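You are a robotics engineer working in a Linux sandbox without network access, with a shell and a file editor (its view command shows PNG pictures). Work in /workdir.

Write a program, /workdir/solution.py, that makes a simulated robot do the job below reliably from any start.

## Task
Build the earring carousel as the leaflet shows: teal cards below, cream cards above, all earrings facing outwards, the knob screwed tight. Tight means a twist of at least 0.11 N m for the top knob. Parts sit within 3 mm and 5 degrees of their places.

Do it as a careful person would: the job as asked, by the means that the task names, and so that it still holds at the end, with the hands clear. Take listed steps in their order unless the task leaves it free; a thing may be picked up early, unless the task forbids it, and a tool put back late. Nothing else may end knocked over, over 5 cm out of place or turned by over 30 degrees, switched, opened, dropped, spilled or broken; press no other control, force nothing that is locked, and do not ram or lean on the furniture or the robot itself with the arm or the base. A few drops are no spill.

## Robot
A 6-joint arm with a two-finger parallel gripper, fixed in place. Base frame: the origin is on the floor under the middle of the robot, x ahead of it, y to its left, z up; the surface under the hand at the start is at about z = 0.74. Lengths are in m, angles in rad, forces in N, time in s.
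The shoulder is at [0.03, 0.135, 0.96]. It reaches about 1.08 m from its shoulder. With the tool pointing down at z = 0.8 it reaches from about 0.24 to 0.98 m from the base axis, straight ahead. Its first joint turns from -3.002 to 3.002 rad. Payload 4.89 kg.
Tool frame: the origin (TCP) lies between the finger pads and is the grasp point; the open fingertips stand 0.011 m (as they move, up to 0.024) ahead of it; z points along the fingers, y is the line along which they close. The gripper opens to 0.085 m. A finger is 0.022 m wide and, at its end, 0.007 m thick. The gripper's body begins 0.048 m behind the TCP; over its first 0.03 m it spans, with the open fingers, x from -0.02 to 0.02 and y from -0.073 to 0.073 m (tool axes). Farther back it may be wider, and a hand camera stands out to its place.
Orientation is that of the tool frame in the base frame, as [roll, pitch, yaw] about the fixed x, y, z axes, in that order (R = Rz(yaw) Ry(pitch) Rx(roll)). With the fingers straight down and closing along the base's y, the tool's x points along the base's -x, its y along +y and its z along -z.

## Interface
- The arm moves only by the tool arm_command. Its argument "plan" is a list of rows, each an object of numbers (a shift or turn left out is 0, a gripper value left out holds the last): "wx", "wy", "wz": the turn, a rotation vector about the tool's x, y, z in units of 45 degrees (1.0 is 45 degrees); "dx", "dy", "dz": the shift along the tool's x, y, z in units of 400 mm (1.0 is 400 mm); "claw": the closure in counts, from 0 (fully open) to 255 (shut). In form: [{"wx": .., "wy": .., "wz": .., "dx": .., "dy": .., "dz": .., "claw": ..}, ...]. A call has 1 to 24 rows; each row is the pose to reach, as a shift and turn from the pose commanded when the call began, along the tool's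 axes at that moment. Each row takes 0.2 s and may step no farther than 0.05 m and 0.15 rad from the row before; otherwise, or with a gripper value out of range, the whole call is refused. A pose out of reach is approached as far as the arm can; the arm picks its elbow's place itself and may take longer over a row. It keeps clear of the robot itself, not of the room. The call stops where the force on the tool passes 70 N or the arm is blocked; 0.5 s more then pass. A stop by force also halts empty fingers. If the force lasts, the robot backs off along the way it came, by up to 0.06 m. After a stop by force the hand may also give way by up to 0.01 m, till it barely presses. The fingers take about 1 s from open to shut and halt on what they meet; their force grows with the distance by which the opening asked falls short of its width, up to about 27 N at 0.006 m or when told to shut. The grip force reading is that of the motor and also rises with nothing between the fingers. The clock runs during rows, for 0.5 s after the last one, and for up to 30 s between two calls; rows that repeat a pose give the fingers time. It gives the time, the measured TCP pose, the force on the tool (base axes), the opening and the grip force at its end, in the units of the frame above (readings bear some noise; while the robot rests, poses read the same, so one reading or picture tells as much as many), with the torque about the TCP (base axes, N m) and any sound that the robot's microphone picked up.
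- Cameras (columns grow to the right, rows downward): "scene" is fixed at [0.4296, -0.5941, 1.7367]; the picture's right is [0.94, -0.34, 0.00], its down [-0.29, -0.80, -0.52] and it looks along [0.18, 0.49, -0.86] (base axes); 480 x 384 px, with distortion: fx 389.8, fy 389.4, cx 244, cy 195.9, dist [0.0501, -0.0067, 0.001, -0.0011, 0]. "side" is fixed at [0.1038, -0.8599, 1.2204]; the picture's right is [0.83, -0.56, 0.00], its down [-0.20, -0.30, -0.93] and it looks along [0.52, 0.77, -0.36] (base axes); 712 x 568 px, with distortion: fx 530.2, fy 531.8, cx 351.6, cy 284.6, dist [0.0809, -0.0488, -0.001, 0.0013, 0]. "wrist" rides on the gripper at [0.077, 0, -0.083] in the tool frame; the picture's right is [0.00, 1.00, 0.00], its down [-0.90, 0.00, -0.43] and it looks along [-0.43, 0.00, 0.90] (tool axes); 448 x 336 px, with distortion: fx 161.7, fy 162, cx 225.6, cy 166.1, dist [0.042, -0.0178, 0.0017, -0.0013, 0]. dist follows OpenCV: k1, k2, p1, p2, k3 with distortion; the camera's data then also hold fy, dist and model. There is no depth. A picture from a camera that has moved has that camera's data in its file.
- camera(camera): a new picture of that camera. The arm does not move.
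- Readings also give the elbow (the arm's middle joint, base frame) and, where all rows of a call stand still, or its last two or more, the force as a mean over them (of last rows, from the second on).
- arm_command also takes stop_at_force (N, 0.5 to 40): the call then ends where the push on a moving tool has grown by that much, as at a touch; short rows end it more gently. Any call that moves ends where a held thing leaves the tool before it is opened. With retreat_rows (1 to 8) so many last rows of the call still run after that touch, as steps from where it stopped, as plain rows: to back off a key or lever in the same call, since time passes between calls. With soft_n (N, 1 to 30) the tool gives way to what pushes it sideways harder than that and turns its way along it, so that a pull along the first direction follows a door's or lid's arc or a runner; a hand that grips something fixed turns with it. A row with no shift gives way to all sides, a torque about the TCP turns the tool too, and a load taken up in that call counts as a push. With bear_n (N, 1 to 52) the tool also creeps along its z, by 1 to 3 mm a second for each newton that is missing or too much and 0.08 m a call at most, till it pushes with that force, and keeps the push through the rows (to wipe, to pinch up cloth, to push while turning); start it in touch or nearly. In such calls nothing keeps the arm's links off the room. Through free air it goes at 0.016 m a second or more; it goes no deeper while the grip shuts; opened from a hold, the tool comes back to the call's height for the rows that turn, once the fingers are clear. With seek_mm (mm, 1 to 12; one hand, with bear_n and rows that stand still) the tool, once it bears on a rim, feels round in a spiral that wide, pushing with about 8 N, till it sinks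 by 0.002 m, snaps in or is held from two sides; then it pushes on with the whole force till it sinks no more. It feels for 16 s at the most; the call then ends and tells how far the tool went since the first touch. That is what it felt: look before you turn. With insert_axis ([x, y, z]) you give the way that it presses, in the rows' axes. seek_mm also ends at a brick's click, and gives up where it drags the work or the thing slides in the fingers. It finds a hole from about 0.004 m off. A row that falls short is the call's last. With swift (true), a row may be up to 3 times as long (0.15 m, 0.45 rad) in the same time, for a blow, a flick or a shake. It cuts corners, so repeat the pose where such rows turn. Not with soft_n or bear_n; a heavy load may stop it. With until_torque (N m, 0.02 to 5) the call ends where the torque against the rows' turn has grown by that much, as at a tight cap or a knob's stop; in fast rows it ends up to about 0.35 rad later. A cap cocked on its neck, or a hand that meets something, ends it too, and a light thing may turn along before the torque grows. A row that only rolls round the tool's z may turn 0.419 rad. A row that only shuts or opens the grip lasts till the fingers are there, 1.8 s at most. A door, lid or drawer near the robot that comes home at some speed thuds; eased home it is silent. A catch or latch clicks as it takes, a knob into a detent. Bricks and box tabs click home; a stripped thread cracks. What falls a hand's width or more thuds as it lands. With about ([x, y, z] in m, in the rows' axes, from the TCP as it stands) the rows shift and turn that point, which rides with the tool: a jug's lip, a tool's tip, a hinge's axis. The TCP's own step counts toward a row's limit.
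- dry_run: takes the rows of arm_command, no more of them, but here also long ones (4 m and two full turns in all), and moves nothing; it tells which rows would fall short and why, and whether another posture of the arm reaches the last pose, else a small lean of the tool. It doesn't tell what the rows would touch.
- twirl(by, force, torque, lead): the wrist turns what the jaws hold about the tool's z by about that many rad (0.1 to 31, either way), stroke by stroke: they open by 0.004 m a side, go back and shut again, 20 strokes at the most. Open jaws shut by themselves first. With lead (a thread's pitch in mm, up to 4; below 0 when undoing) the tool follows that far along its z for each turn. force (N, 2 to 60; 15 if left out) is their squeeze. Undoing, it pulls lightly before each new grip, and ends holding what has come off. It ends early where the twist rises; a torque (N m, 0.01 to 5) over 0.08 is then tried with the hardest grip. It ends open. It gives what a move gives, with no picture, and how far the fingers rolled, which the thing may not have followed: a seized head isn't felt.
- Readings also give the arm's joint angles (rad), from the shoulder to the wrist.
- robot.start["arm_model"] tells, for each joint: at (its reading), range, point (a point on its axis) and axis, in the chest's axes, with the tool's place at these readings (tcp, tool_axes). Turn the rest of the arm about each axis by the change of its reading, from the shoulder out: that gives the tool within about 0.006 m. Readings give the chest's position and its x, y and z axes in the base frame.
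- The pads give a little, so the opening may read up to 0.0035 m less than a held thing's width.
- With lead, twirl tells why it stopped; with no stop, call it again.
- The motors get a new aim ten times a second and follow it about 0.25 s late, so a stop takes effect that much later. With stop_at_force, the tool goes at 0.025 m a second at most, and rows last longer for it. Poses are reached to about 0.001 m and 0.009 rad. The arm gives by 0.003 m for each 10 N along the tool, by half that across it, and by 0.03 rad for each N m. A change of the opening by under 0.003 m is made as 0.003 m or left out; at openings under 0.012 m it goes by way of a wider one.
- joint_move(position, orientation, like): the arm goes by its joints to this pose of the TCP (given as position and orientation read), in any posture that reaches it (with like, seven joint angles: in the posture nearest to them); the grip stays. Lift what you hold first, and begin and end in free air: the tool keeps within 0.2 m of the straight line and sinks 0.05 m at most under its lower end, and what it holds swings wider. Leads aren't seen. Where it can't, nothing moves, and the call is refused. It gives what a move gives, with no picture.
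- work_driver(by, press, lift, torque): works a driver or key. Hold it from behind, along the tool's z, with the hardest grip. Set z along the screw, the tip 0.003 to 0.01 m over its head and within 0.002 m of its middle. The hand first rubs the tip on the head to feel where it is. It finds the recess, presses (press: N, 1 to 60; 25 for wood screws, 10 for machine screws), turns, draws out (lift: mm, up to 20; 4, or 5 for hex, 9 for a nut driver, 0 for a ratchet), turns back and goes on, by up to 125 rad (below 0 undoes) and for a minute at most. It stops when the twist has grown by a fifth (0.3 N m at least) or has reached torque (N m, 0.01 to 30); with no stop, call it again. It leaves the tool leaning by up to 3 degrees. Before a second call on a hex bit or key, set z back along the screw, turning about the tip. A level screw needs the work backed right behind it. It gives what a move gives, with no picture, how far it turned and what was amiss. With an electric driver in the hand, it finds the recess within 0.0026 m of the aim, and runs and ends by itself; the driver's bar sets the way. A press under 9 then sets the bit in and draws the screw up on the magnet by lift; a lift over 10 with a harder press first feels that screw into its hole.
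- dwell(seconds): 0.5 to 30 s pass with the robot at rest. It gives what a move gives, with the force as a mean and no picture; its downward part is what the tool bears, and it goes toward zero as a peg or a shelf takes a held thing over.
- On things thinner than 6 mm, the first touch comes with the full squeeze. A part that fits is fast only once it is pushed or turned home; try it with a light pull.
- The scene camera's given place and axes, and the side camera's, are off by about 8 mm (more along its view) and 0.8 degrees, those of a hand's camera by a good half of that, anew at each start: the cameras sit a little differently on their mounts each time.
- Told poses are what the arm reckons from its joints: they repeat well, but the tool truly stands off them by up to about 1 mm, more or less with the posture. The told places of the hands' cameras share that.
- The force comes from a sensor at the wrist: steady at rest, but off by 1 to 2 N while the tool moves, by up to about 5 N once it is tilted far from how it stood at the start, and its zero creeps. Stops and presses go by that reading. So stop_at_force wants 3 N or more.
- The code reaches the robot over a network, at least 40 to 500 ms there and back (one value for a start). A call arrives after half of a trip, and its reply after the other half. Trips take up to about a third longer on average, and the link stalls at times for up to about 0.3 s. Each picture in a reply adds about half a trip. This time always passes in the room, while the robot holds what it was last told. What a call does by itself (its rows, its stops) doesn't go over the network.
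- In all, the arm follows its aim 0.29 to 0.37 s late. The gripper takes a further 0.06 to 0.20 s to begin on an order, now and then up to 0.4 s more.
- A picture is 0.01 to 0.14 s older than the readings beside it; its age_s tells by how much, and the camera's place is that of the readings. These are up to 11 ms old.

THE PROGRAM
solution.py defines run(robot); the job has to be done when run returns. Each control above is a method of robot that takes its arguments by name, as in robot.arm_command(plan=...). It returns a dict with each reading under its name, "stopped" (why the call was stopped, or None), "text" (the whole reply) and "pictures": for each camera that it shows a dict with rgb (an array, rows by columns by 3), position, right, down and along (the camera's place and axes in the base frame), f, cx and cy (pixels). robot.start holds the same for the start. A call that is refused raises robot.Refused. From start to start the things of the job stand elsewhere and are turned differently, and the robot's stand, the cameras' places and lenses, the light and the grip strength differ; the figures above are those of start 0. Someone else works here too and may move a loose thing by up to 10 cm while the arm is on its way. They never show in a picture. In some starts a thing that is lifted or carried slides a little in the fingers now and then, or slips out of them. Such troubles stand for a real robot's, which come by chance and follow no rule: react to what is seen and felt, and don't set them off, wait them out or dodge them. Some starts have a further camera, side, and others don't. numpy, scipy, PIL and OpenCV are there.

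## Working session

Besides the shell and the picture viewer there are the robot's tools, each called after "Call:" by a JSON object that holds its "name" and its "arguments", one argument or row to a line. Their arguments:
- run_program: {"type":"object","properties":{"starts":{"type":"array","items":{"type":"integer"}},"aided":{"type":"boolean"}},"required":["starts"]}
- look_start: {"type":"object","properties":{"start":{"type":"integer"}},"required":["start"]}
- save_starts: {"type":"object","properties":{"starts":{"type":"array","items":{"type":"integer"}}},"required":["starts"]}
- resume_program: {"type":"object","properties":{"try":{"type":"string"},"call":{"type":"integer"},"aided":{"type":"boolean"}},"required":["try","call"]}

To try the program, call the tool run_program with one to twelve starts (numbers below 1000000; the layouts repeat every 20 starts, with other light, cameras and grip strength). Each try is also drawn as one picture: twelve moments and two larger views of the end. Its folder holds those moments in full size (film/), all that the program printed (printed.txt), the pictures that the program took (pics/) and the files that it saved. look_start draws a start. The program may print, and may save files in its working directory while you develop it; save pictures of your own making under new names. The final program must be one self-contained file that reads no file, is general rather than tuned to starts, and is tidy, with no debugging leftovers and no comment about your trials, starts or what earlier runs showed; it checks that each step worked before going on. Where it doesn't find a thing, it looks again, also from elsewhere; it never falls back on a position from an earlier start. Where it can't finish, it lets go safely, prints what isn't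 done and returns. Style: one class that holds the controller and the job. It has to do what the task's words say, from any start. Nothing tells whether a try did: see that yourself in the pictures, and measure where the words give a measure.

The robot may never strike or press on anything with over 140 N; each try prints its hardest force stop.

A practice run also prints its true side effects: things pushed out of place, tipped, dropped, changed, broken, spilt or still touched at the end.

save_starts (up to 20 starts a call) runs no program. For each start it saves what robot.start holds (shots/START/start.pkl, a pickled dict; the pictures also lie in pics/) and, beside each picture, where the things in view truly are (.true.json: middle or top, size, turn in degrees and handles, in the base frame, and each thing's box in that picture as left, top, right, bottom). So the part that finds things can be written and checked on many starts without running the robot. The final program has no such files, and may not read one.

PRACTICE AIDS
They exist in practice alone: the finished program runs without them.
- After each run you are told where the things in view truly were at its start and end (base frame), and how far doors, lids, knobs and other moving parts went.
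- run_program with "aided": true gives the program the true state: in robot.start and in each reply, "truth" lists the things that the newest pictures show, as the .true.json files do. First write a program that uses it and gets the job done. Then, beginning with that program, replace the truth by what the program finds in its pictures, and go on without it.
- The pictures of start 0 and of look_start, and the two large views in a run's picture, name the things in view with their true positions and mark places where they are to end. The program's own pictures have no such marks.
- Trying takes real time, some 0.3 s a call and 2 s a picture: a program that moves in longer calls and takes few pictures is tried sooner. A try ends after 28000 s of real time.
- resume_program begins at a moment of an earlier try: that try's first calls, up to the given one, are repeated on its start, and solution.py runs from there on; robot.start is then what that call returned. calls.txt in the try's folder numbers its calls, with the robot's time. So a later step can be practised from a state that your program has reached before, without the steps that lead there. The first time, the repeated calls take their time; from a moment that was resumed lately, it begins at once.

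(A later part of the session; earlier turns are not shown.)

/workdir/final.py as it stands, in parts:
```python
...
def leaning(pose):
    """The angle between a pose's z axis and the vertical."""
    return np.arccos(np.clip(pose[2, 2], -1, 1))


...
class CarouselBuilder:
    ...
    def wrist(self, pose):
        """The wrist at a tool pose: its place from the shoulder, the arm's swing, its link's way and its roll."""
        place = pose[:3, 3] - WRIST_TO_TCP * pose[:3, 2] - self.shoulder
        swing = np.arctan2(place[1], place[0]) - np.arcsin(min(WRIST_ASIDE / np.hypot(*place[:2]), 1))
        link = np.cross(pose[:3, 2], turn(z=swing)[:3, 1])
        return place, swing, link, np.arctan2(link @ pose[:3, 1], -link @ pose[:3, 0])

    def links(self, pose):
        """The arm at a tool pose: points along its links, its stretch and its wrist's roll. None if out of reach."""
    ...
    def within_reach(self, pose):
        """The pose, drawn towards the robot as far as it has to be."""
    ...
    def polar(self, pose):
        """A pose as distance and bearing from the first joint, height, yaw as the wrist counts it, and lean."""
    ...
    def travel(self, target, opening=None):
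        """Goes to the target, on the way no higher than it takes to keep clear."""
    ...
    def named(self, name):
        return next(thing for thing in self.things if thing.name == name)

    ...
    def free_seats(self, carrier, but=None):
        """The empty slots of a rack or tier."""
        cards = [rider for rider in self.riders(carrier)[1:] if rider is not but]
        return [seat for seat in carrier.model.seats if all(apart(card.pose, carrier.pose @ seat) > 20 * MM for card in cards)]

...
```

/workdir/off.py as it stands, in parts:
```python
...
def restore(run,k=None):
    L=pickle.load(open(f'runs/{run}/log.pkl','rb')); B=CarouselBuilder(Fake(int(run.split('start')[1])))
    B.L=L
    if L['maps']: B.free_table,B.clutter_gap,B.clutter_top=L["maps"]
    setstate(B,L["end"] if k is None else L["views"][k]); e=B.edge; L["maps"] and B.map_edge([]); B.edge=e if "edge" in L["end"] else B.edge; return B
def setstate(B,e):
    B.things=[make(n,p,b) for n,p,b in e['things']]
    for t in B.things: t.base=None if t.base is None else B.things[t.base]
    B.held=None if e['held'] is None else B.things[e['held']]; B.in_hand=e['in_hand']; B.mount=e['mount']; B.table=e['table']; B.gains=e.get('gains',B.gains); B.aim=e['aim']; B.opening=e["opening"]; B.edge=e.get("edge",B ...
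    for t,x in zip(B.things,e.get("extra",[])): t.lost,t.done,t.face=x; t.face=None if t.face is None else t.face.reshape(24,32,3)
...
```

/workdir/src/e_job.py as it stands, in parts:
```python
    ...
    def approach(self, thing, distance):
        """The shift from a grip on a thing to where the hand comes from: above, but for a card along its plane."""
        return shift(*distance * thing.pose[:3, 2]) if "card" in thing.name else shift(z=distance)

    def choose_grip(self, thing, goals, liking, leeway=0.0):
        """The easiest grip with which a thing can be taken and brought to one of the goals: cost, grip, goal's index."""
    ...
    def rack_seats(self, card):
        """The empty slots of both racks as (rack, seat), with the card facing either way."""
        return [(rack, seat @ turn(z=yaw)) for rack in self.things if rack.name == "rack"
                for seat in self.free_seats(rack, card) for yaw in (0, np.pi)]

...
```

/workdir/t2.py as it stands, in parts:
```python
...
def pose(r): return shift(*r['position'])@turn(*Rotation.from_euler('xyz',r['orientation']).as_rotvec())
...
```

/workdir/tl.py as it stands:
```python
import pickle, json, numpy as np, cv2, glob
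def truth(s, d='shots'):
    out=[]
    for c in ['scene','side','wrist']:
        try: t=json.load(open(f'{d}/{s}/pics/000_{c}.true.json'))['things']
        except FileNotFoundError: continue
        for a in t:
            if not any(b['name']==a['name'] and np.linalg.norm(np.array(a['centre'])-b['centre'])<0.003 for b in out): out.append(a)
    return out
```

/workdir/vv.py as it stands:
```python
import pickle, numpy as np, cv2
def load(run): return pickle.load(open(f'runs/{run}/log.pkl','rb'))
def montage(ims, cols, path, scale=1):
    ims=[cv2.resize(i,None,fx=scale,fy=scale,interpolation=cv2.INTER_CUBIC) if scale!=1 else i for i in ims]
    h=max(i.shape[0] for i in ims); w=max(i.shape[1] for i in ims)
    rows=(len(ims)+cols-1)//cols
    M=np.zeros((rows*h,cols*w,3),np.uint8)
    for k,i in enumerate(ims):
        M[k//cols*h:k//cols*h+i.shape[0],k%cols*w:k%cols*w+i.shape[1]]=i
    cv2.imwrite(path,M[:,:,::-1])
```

```bash
cd /workdir && python3 - <<'E'
import pickle
L=pickle.load(open('runs/037_start3/log.pkl','rb'))
for n,k,r in L['calls']:
    if n=='dry_run': print({a:b for a,b in r.items() if a!='truth'})
E
grep -n "dry_run" -A3 runs/037_start3/calls.txt | cut -c1-600 | head -30; cat off.py; cat src/a_geom.py
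```

```text
{'stopped': None, 'would fall short': 'row 10, 11, 12, 13, 14, 15, 16, 17 (row 10: joint 6 at its end (1 is at the shoulder); short by 0.005 m and 2.077 rad; another posture of the arm reaches the last pose)'}
{'stopped': None, 'would fall short': 'row 9, 10, 11, 12, 13, 14, 15, 16, 17 (row 9: joint 6 at its end (1 is at the shoulder); short by 0.028 m and 2.182 rad; another posture of the arm reaches the last pose)'}
{'stopped': None, 'every row is in reach': ''}
150:150 385.6 s dry_run
151-151 386.8 s arm_command
152-152 388.1 s arm_command
153-153 394.8 s arm_command
--
168:168 425.5 s dry_run
169-169 426.8 s arm_command
170-170 428.0 s arm_command
171:171 428.5 s dry_run
172-172 434.0 s arm_command
173-173 435.9 s arm_command
174-174 436.8 s arm_command
import glob,pickle,time,sys
for f in sorted(glob.glob('src/*.py')): exec(compile(open(f).read() if f<'src/c' else '',f,'exec'))
exec(compile(''.join(open(f).read() for f in sorted(glob.glob('src/[c-y]_*.py'))),'cls','exec'))
from vv import montage
from tl import truth
np.set_printoptions(precision=2,suppress=True,linewidth=170)
class Fake:
    def __init__(s,start): s.start=pickle.load(open(f'shots/{start%20}/start.pkl','rb'))
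    def camera(s,camera): return {'pictures':{'wrist':s.pic}}
def replay(B,e):
    B.robot.pic=e['pic']; B.tool=lambda:e['tool']; B.reading=dict(B.reading,width=e.get('width',0.085)); v=B.snap(); v.tag=e['tag']; v.e=e; return v
def draw(B,v,things=None,scale=3):
    im=cv2.resize(np.clip(v.rgb,0,255).astype(np.uint8),None,fx=scale,fy=scale,interpolation=cv2.INTER_CUBIC)
    for t in things or B.things:
        pose=inverse(B.camera(v))@t.pose
        for pts,n,mat in visible_edges(v,t.model,pose,B.in_the_way(v,t)):
            px=project(v,apply(pose,pts)); miss,found=find_edges(v,px,n,mat,2)
            for p,m,f in zip(px,miss,found):
                cv2.circle(im,tuple(np.round((p+.5)*scale-.5).astype(int).tolist()),1,(0,255,0) if f and abs(m)<.9 else (255,0,0),-1)
    return im
TN={'foot':'carousel foot','ring':'bearing ring','spacer':'spacer tube','knob':'top knob','rack':'card rack','teal card':'earring card','cream card':'earring card','other card':'earring card'}
def err(name,pose,T):
    c=apply(pose,[0,0,SHAPES[name].height/2]); m=[t for t in T if t['name']==TN.get(name,name)]
    if not m: return None
    t=min(m,key=lambda t:np.linalg.norm(np.array(t['centre'])-c))
    e=np.r_[(c-t['centre'])*1e3, wrap(heading(pose)-t['yaw']*DEG,QUARTER)/DEG if ('tier' in name or 'card' in name or name=='rack') else 0]
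    return e.round(1)
def new(name,pose=None): return SimpleNamespace(name=name,model=SHAPES[name],pose=np.eye(4) if pose is None else pose)
def restore(run,k=None):
    L=pickle.load(open(f'runs/{run}/log.pkl','rb')); B=CarouselBuilder(Fake(int(run.split('start')[1])))
    B.L=L
    if L['maps']: B.free_table,B.clutter_gap,B.clutter_top=L["maps"]
    setstate(B,L["end"] if k is None else L["views"][k]); e=B.edge; L["maps"] and B.map_edge([]); B.edge=e if "edge" in L["end"] else B.edge; return B
def setstate(B,e):
    B.things=[make(n,p,b) for n,p,b in e['things']]
    for t in B.things: t.base=None if t.base is None else B.things[t.base]
    B.held=None if e['held'] is None else B.things[e['held']]; B.in_hand=e['in_hand']; B.mount=e['mount']; B.table=e['table']; B.gains=e.get('gains',B.gains); B.aim=e['aim']; B.opening=e["opening"]; B.edge=e.get("edge",B.edge)
    for t,x in zip(B.things,e.get("extra",[])): t.lost,t.done,t.face=x; t.face=None if t.face is None else t.face.reshape(24,32,3)
def view(B,k): return replay(B,B.L['views'][k])
"""Builds the earring carousel: ring, large tier, teal cards, spacer, small tier, knob, cream cards.

Every part is a set of convex prisms. The same models serve to measure the parts in the hand camera's
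pictures, to plan grips and paths that touch nothing, and to check each step. Poses are 4 x 4 matrices.
A part's origin is the middle of its underside, and a card's earrings face along its x axis.
"""
from functools import lru_cache, partial
from itertools import product, takewhile
from types import SimpleNamespace

import cv2
import numpy as np
from scipy import ndimage, sparse
from scipy.spatial import ConvexHull, cKDTree
from scipy.spatial.distance import cdist
from scipy.spatial.transform import Rotation

MM = 0.001
DEG = np.pi / 180
QUARTER = np.pi / 2
DOWN = np.diag([-1.0, 1.0, -1.0, 1.0])


# ------------------------------------------------------------------------------------------------ poses

def shift(x=0.0, y=0.0, z=0.0):
    pose = np.eye(4)
    pose[:3, 3] = x, y, z
    return pose


def turn(x=0.0, y=0.0, z=0.0):
    """The pose that turns by this rotation vector."""
    pose = np.eye(4)
    pose[:3, :3] = cv2.Rodrigues(np.array([x, y, z], float))[0]
    return pose


def nudge(step):
    """The pose for a six-vector of shift and rotation vector."""
    return shift(*step[:3]) @ turn(*step[3:])


def inverse(pose):
    return np.linalg.inv(pose)


def step_between(a, b):
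    """The six-vector that leads from pose a to pose b, along a's axes."""
    delta = inverse(a) @ b
    return np.r_[delta[:3, 3], Rotation.from_matrix(delta[:3, :3]).as_rotvec()]


def between(a, b, stride, angle):
    """Even steps from pose a to pose b, none longer than this stride or angle."""
    step = step_between(a, b)
    count = int(max(np.linalg.norm(step[:3]) / stride, np.linalg.norm(step[3:]) / angle)) + 1
    return [a @ nudge(step * k / count) for k in range(1, count + 1)]


def separation(a, b):
    """How far two poses differ, a radian counting as 50 mm."""
    return np.linalg.norm(step_between(a, b) * np.repeat([1, 50 * MM], 3))


def nearest_on(path, pose):
    """The pose on a path, or just beyond it, that comes nearest to a pose."""
    a, b = min(zip(path, path[1:]), key=lambda ends: separation(ends[0], pose) + separation(ends[1], pose))
    return min((a @ nudge(share * step_between(a, b)) for share in np.linspace(-1, 2, 151)),
               key=lambda option: separation(option, pose))


def apply(pose, points):
    return np.asarray(points) @ pose[:3, :3].T + pose[:3, 3]


def unit(vectors):
    return vectors / (np.linalg.norm(vectors, axis=-1, keepdims=True) + 1e-12)


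def wrap(angle, period=2 * np.pi):
    return (angle + period / 2) % period - period / 2


def heading(pose):
    return np.arctan2(pose[1, 0], pose[0, 0])


def apart(a, b, axes=2):
    """The level distance between two poses, or with three axes the whole distance."""
    return np.linalg.norm(a[:axes, 3] - b[:axes, 3])


def leaning(pose):
    """The angle between a pose's z axis and the vertical."""
    return np.arccos(np.clip(pose[2, 2], -1, 1))


def centred(pose):
    """A part's pose in the tool frame once the pads have brought its axis midway between them."""
    upright = turn(*np.cross(pose[:3, 2], unit(pose[:3, 2] * [1, 0, 1])))
    return shift(*pose[:3, 3] * [1, 0, 1]) @ upright @ shift(*-pose[:3, 3]) @ pose


def hand_at(point, yaw, tilt=0.0):
    """The tool at a point, fingers down. Yaw 0 has the camera towards -x; a positive tilt lowers the camera."""
    return shift(*point) @ turn(z=yaw) @ turn(y=-tilt) @ DOWN


# ------------------------------------------------------------------------------------------------ shapes, sizes in mm

def prism(outline, bottom, top):
    """Corners of an upright prism: first those of the bottom face, then those of the top face."""
    outline = np.asarray(outline, float)
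    return np.vstack([np.c_[outline, np.full(len(outline), z)] for z in (bottom, top)]) * MM


def cylinder(radius, bottom, top):
    angles = np.linspace(0, 2 * np.pi, 64 if radius > 50 else 24, endpoint=False)
    return prism(radius * np.c_[np.cos(angles), np.sin(angles)], bottom, top)


def block(x0, x1, y0, y1, bottom, top):
    return prism([(x0, y0), (x1, y0), (x1, y1), (x0, y1)], bottom, top)


def skin(corners, gap):
    """Points on a prism's surface, about gap apart."""
    def between(a, b):
        count = int(np.linalg.norm(b - a, axis=1).max() / gap) + 2
        return (a + np.linspace(0, 1, count)[:, None, None] * (b - a)).reshape(-1, 3)

    low, high = (between(face, np.roll(face, 1, axis=0)) for face in np.split(corners, 2))
    points = np.vstack([corners, low, high, between(low, high),
                        between(low, low.mean(axis=0)), between(high, high.mean(axis=0))])
    return points[np.unique(np.round(points / gap), axis=0, return_index=True)[1]]


def solid(corners, material=None, gap=4 * MM):
    """A convex prism. Its outline is looked for in pictures only if it has a material."""
    centre = corners.mean(axis=0)
    return SimpleNamespace(corners=corners, material=material, skin=skin(corners, gap), centre=centre,
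                           radius=np.linalg.norm(corners - centre, axis=1).max(),
                           planes=np.unique(ConvexHull(corners).equations.round(6), axis=0))


def shape(solids, rims=(), **sizes):
    """A rigid model: its solids, and as (corners, kind) the rims of holes, slots and bright patches on their tops."""
    points = np.vstack([part.skin for part in solids])
    centre = (points.min(axis=0) + points.max(axis=0)) / 2
    return SimpleNamespace(solids=solids, rims=list(rims), skin=points, centre=centre,
                           extent=np.linalg.norm(points - centre, axis=1).max(), **sizes)


def tier_shape(radius, orbit, height):
    quarters = [turn(z=k * QUARTER) for k in range(4)]
    pockets = [solid(apply(q, block(orbit - 6, orbit + 6, -30, 30, 6, 21)), "walnut") for q in quarters]
    holes = [apply(q, block(orbit - 2.8, orbit + 2.8, -27.1, 27.1, 21, 21)) for q in quarters]
    holes.append(cylinder(5.5, height, height))
    return shape([solid(cylinder(radius, 0, 6), "walnut"), solid(cylinder(16, 6, height), "walnut")] + pockets,
                 [(hole, "hollow") for hole in holes], radius=radius * MM, height=height * MM, width=32.8 * MM,
                 hold=(height - 25) * MM, waist=(height - 13) * MM, sag=20 * MM,
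                 seats=[q @ shift(orbit * MM, 0, 6 * MM) for q in quarters])


def rack_shape():
    places = [68 * k for k in range(-2, 3)]
    return shape([solid(block(-25, 25, -170, 170, 0, 7.5), "oak")]
                 + [solid(block(-6, 6, y - 30, y + 30, 8, 23)) for y in places],
                 radius=25 * MM, height=23 * MM, seats=[shift(0, y * MM, 8 * MM) for y in places])


def card_shape(colour):
    return shape([solid(block(-1, 1, -26, 26, 0, 68), colour)], radius=26 * MM, height=68 * MM, width=2 * MM,
                 hold=54 * MM, sag=9 * MM)


def round_shape(radius, height, material, hold, bore=None):
    """A cylinder. Its ends are bevelled, so its outline is that of a slightly shorter one."""
    rims = [(cylinder(bore, height, height), "hollow")] if bore else []
    if material == "brass":
        rims.append((cylinder(radius - 0.4, height - 0.2, height - 0.2), "brass top"))
    return shape([solid(cylinder(radius, 0.8, height - 0.8), material)], rims,
                 radius=radius * MM, height=height * MM, width=(2 * radius + 0.8) * MM, hold=hold * MM,
                 waist=height / 2 * MM, sag=min(height - hold - 2, 20) * MM)


SHAPES = {
    "foot": shape([solid(cylinder(69.2, 0, 15.5), "black"), solid(cylinder(5, 16, 191)), solid(cylinder(3, 191, 203))],
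                  radius=70 * MM, height=203 * MM),
    "ring": round_shape(16, 10, "brass", hold=2, bore=5.5),
    "large tier": tier_shape(75, 58, 40),
    "spacer": round_shape(10.8, 55, "walnut", hold=30, bore=5.5),
    "small tier": tier_shape(58, 40, 70),
    "knob": round_shape(12.4, 18, "brass", hold=4),
    "rack": rack_shape(),
    "teal card": card_shape("teal"),
    "cream card": card_shape("cream"),
    "other card": card_shape(None),
    "table edge": shape([solid(block(-60, 0, -600, 600, -0.1, 0), "table")]),
}
SEAT_HEIGHT = {"ring": 16 * MM, "large tier": 26 * MM, "spacer": 66 * MM, "small tier": 121 * MM, "knob": 192 * MM}
STUD_LENGTH = 12 * MM
SLOT_DEPTH = 15 * MM
FULL_OPENING = 85 * MM


def make(name, pose, base=None):
    """A thing in the world. Its base is the rack, tier or foot that it sits in or on, or None if it is loose."""
    return SimpleNamespace(name=name, model=SHAPES[name], pose=pose, base=base, lost=False, done=False, face=None)


def middle(thing):
    return apply(thing.pose, thing.model.centre)


def resting(model, rotation, point):
    """The pose in which a model, so turned, rests on a level top with its middle over a point of that top."""
    pose = rotation @ shift(*-model.centre)
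    return shift(*point) @ shift(z=-apply(pose, model.skin)[:, 2].min()) @ pose


def turned_over(model):
    """The half turns about a model's middle: none, and about its x, y and z."""
    return [shift(*model.centre) @ turn(*np.pi * axis) @ shift(*-model.centre) for axis in np.eye(4, 3, -1)]


def overlap(a, b):
    """Whether the middle of either of two upright things lies over the other's base, or nearly."""
    def outside(inner, outer):
        planes = outer.model.solids[0].planes
        return (planes[np.abs(planes[:, 2]) < 0.5] @ inverse(outer.pose) @ inner.pose[:, 3]).max()

    return min(outside(a, b), outside(b, a)) < 10 * MM


def fingertip(opening):
    """How far the fingertips stand ahead of the TCP: they swing forward as they close."""
    return np.sqrt((57.5 * MM) ** 2 - (opening / 2 - 5.5 * MM) ** 2) - 33 * MM


@lru_cache(maxsize=None)
def hand_shape(opening):
    """The gripper in the tool frame, at an opening given in mm."""
    def across(outline, half_width):
        return prism(outline, -half_width, half_width)[:, [2, 0, 1]]

    def lengthwise(outline, half_width):
        return prism(outline, -half_width, half_width)[:, [0, 2, 1]]

    half, tip = opening / 2, fingertip(opening * MM) / MM
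    knuckle = np.array([62 + 7 * (opening / 85) ** 0.5 + 1, -62 - 28 * opening / 85])
    pads, backs, links = [], [], []
    for side in (np.array([1, 1]), np.array([-1, 1])):
        pad = [(half, tip), (half + 7, tip), (half + 7, tip - 37.5), (half, tip - 37.5)]
        back = [(half + 7, tip - 6), (half + 14, tip - 7), (half + 14, tip - 40), (half + 7, tip - 40)]
        link = [(half + 1, tip - 38), (half + 30, tip - 42), knuckle + (5 * opening / 85, 4),
                knuckle - (6, 6), (30, -92), (7, -80)]
        pads.append(solid(across(np.array(pad) * side, 11), "black"))
        backs.append(solid(across(np.array(back) * side, 8)))
        links.append(solid(across(np.array(link) * side, 18), gap=8 * MM))
    palm = solid(across([(-20, -48), (20, -48), (43, -83), (38, -105), (-38, -105), (-43, -83)], 18), gap=8 * MM)
    rear = [solid(corners, gap=8 * MM) for corners in (
        cylinder(39, -190, -104),
        block(-56, -30, -17, 17, -123, -85),
        lengthwise([(77, -118), (100, -107), (90, -84), (63, -97)], 14),
        lengthwise([(36, -130), (72, -114), (68, -104), (36, -119)], 6))]
    return shape(pads + backs + links + [palm], fingers=np.vstack([s.skin for s in pads + backs]),
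                 body=np.vstack([s.skin for s in links + [palm] + rear]))
```

```bash
cd /workdir && cat > t18.py <<'E'
exec(open('off.py').read())
B=restore('037_start3')
L=B.L
for k,v in enumerate(L['views']): print(k,v['n'],v['tag'],end=' | ')
print()
k=max(k for k,v in enumerate(L['views']) if v['n']<=80)
setstate(B,L['views'][k]); 
card=[t for t in B.things if t.name=='teal card' and t.base is None][0]
calls=L['calls']
i=[j for j,c in enumerate(calls) if c[0]=='dry_run'][0]
print(calls[i-1][2]['joint angles'], calls[i-1][2]['position'],calls[i-1][2]['orientation'])
tier=B.named('large tier')
goals=[tier.pose@s for s in B.free_seats(tier,card)]
c,grip,ix=B.choose_grip(card,goals,lambda t:abs(t-30*DEG)/2); print(c,ix)
if grip is None:
    goals=[r.pose@s for r,s in B.rack_seats(card)]; c,grip,ix=B.choose_grip(card,goals,abs); print(c,ix)
T=B.within_reach(B.approach(card,HOVER)@card.pose@grip)
B.rehearse=lambda p:None
def drive(path,*a,**k):
    for p in path:
        w=B.wrist(p); l=B.links(p); print((p[:3,3]*1e3).round(), 'lean',round(leaning(p@DOWN)/DEG),'swing',round(w[1],2),'roll',round(w[3],2),'|link|',round(np.linalg.norm(w[2]),2), l is not None, B.polar(p)[3:])
B.drive=drive
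print(B.polar(B.aim),B.polar(T))
B.travel(T,0.02)
E
python3 t18.py
```

```text
0 2 look_at | 1 4 look_at | 2 11 look_at | 3 13 look_at | 4 20 look_at | 5 22 look_at | 6 29 look_at | 7 31 look_at | 8 40 look_at | 9 49 look_at | 10 58 look_at | 11 65 look_at | 12 73 look_at | 13 80 look_at | 14 91 look_at | 15 98 look_at | 16 111 hover_over | 17 118 grasp | 18 125 hover_over | 19 133 look_at | 
[-1.429, 0.283, 0.0, 2.094, 2.381, 1.569, -1.953] [0.2622, -0.4668, 0.8436] [-3.138, 0.002, -2.618]
1.2600128902255399 0
[ 0.51 -1.16  0.84  0.52 -0.   -0.  ] [ 0.49 -1.39  0.74 -4.02 -1.57  0.  ]
[ 261. -467.  844.] lean 0 swing -1.42 roll -1.89 |link| 1.0 True [ 0.47 -0.01 -0.  ]
[ 259. -468.  844.] lean 1 swing -1.42 roll -1.8 |link| 1.0 True [ 0.38 -0.02 -0.  ]
[ 256. -469.  841.] lean 2 swing -1.43 roll -1.69 |link| 1.0 True [ 0.26 -0.03 -0.  ]
[ 253. -469.  838.] lean 2 swing -1.43 roll -1.57 |link| 1.0 True [ 0.13 -0.04 -0.  ]
[ 250. -470.  835.] lean 3 swing -1.44 roll -1.45 |link| 1.0 True [ 0.01 -0.05 -0.  ]
[ 246. -471.  833.] lean 4 swing -1.44 roll -1.33 |link| 1.0 True [-0.11 -0.07 -0.  ]
[ 243. -472.  830.] lean 5 swing -1.44 roll -1.21 |link| 1.0 True [-0.23 -0.08 -0.  ]
[ 240. -473.  827.] lean 5 swing -1.44 roll -1.09 |link| 1.0 True [-0.35 -0.09 -0.  ]
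[ 237. -473.  824.] lean 6 swing -1.44 roll -0.97 |link| 1.0 True [-0.47 -0.1  -0.  ]
[ 234. -474.  822.] lean 7 swing -1.43 roll -0.84 |link| 1.0 True [-0.59 -0.12 -0.  ]
[ 231. -475.  819.] lean 7 swing -1.43 roll -0.72 |link| 1.0 True [-0.72 -0.13 -0.  ]
[ 228. -476.  816.] lean 8 swing -1.43 roll -0.6 |link| 0.99 True [-0.84 -0.14 -0.  ]
[ 225. -476.  813.] lean 9 swing -1.42 roll -0.47 |link| 0.99 True [-0.96 -0.15 -0.  ]
[ 222. -477.  811.] lean 10 swing -1.42 roll -0.35 |link| 0.99 True [-1.08 -0.17 -0.  ]
[ 219. -477.  808.] lean 10 swing -1.42 roll -0.22 |link| 0.98 True [-1.2  -0.18 -0.  ]
[ 216. -478.  805.] lean 11 swing -1.42 roll -0.1 |link| 0.98 True [-1.32 -0.19 -0.  ]
[ 213. -479.  802.] lean 12 swing -1.42 roll 0.03 |link| 0.98 True [-1.44 -0.2  -0.  ]
[ 210. -479.  800.] lean 12 swing -1.42 roll 0.15 |link| 0.98 True [-1.57 -0.22 -0.  ]
[ 207. -480.  797.] lean 13 swing -1.42 roll 0.27 |link| 0.98 True [-1.69 -0.23 -0.  ]
[ 204. -480.  794.] lean 14 swing -1.43 roll 0.39 |link| 0.97 True [-1.81 -0.24 -0.  ]
[ 201. -481.  792.] lean 15 swing -1.43 roll 0.51 |link| 0.98 True [-1.93 -0.26 -0.  ]
[ 198. -481.  789.] lean 15 swing -1.44 roll 0.63 |link| 0.98 True [-2.05 -0.27 -0.  ]
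[ 194. -482.  786.] lean 16 swing -1.45 roll 0.74 |link| 0.98 True [-2.17 -0.28 -0.  ]
[ 191. -482.  784.] lean 17 swing -1.47 roll 0.85 |link| 0.98 True [-2.3  -0.29 -0.  ]
[ 188. -483.  783.] lean 18 swing -1.48 roll 0.96 |link| 0.98 True [-2.42 -0.31 -0.  ]
[ 185. -483.  783.] lean 18 swing -1.5 roll 1.06 |link| 0.99 True [-2.54 -0.32 -0.  ]
[ 182. -484.  783.] lean 19 swing -1.51 roll 1.17 |link| 0.99 True [-2.66 -0.33 -0.  ]
[ 179. -484.  782.] lean 20 swing -1.53 roll 1.27 |link| 0.99 True [-2.78 -0.34 -0.  ]
[ 176. -484.  780.] lean 20 swing -1.55 roll 1.36 |link| 1.0 True [-2.9  -0.36 -0.  ]
[ 173. -485.  776.] lean 21 swing -1.58 roll 1.46 |link| 1.0 True [-3.02 -0.37 -0.  ]
[ 170. -485.  765.] lean 22 swing -1.6 roll 1.55 |link| 1.0 True [-3.15 -0.38 -0.  ]
[ 167. -485.  761.] lean 23 swing -1.63 roll 1.64 |link| 1.0 True [-3.27 -0.39 -0.  ]
[ 164. -486.  759.] lean 23 swing -1.65 roll 1.72 |link| 1.0 True [-3.39 -0.41 -0.  ]
[ 161. -486.  756.] lean 24 swing -1.68 roll 1.81 |link| 0.99 True [-3.51 -0.42 -0.  ]
[ 158. -486.  753.] lean 25 swing -1.71 roll 1.9 |link| 0.99 True [-3.63 -0.43 -0.  ]
[ 155. -486.  750.] lean 25 swing -1.73 roll 1.98 |link| 0.98 True [-3.75 -0.44 -0.  ]
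[ 151. -487.  748.] lean 26 swing -1.76 roll 2.07 |link| 0.97 True [-3.88 -0.46 -0.  ]
[ 148. -487.  745.] lean 27 swing -1.79 roll 2.15 |link| 0.96 True [-4.   -0.47 -0.  ]
[ 148. -487.  741.] lean 33 swing -1.82 roll 2.12 |link| 0.95 True [-4.02 -0.57 -0.  ]
[ 148. -487.  741.] lean 40 swing -1.84 roll 2.06 |link| 0.93 True [-4.02 -0.69  0.  ]
[ 148. -487.  741.] lean 47 swing -1.86 roll 2.0 |link| 0.92 True [-4.02 -0.81  0.  ]
[ 148. -487.  741.] lean 54 swing -1.88 roll 1.93 |link| 0.9 True [-4.02 -0.94  0.  ]
[ 148. -487.  741.] lean 61 swing -1.89 roll 1.86 |link| 0.89 True [-4.02 -1.06  0.  ]
[ 148. -487.  741.] lean 68 swing -1.9 roll 1.8 |link| 0.88 True [-4.02 -1.18 -0.  ]
[ 148. -487.  741.] lean 75 swing -1.91 roll 1.73 |link| 0.87 True [-4.02 -1.3  -0.  ]
[ 148. -487.  741.] lean 82 swing -1.92 roll 1.66 |link| 0.87 True [-4.02 -1.42 -0.  ]
[ 148. -487.  741.] lean 87 swing -1.92 roll 1.6 |link| 0.86 True [-4.02 -1.52  0.  ]
[ 148. -487.  741.] lean 90 swing -1.92 roll 1.57 |link| 0.86 True [-4.02 -1.57 -0.  ]
[ 148. -487.  741.] lean 90 swing -1.92 roll 1.57 |link| 0.86 True [-4.02 -1.57  0.  ]
```

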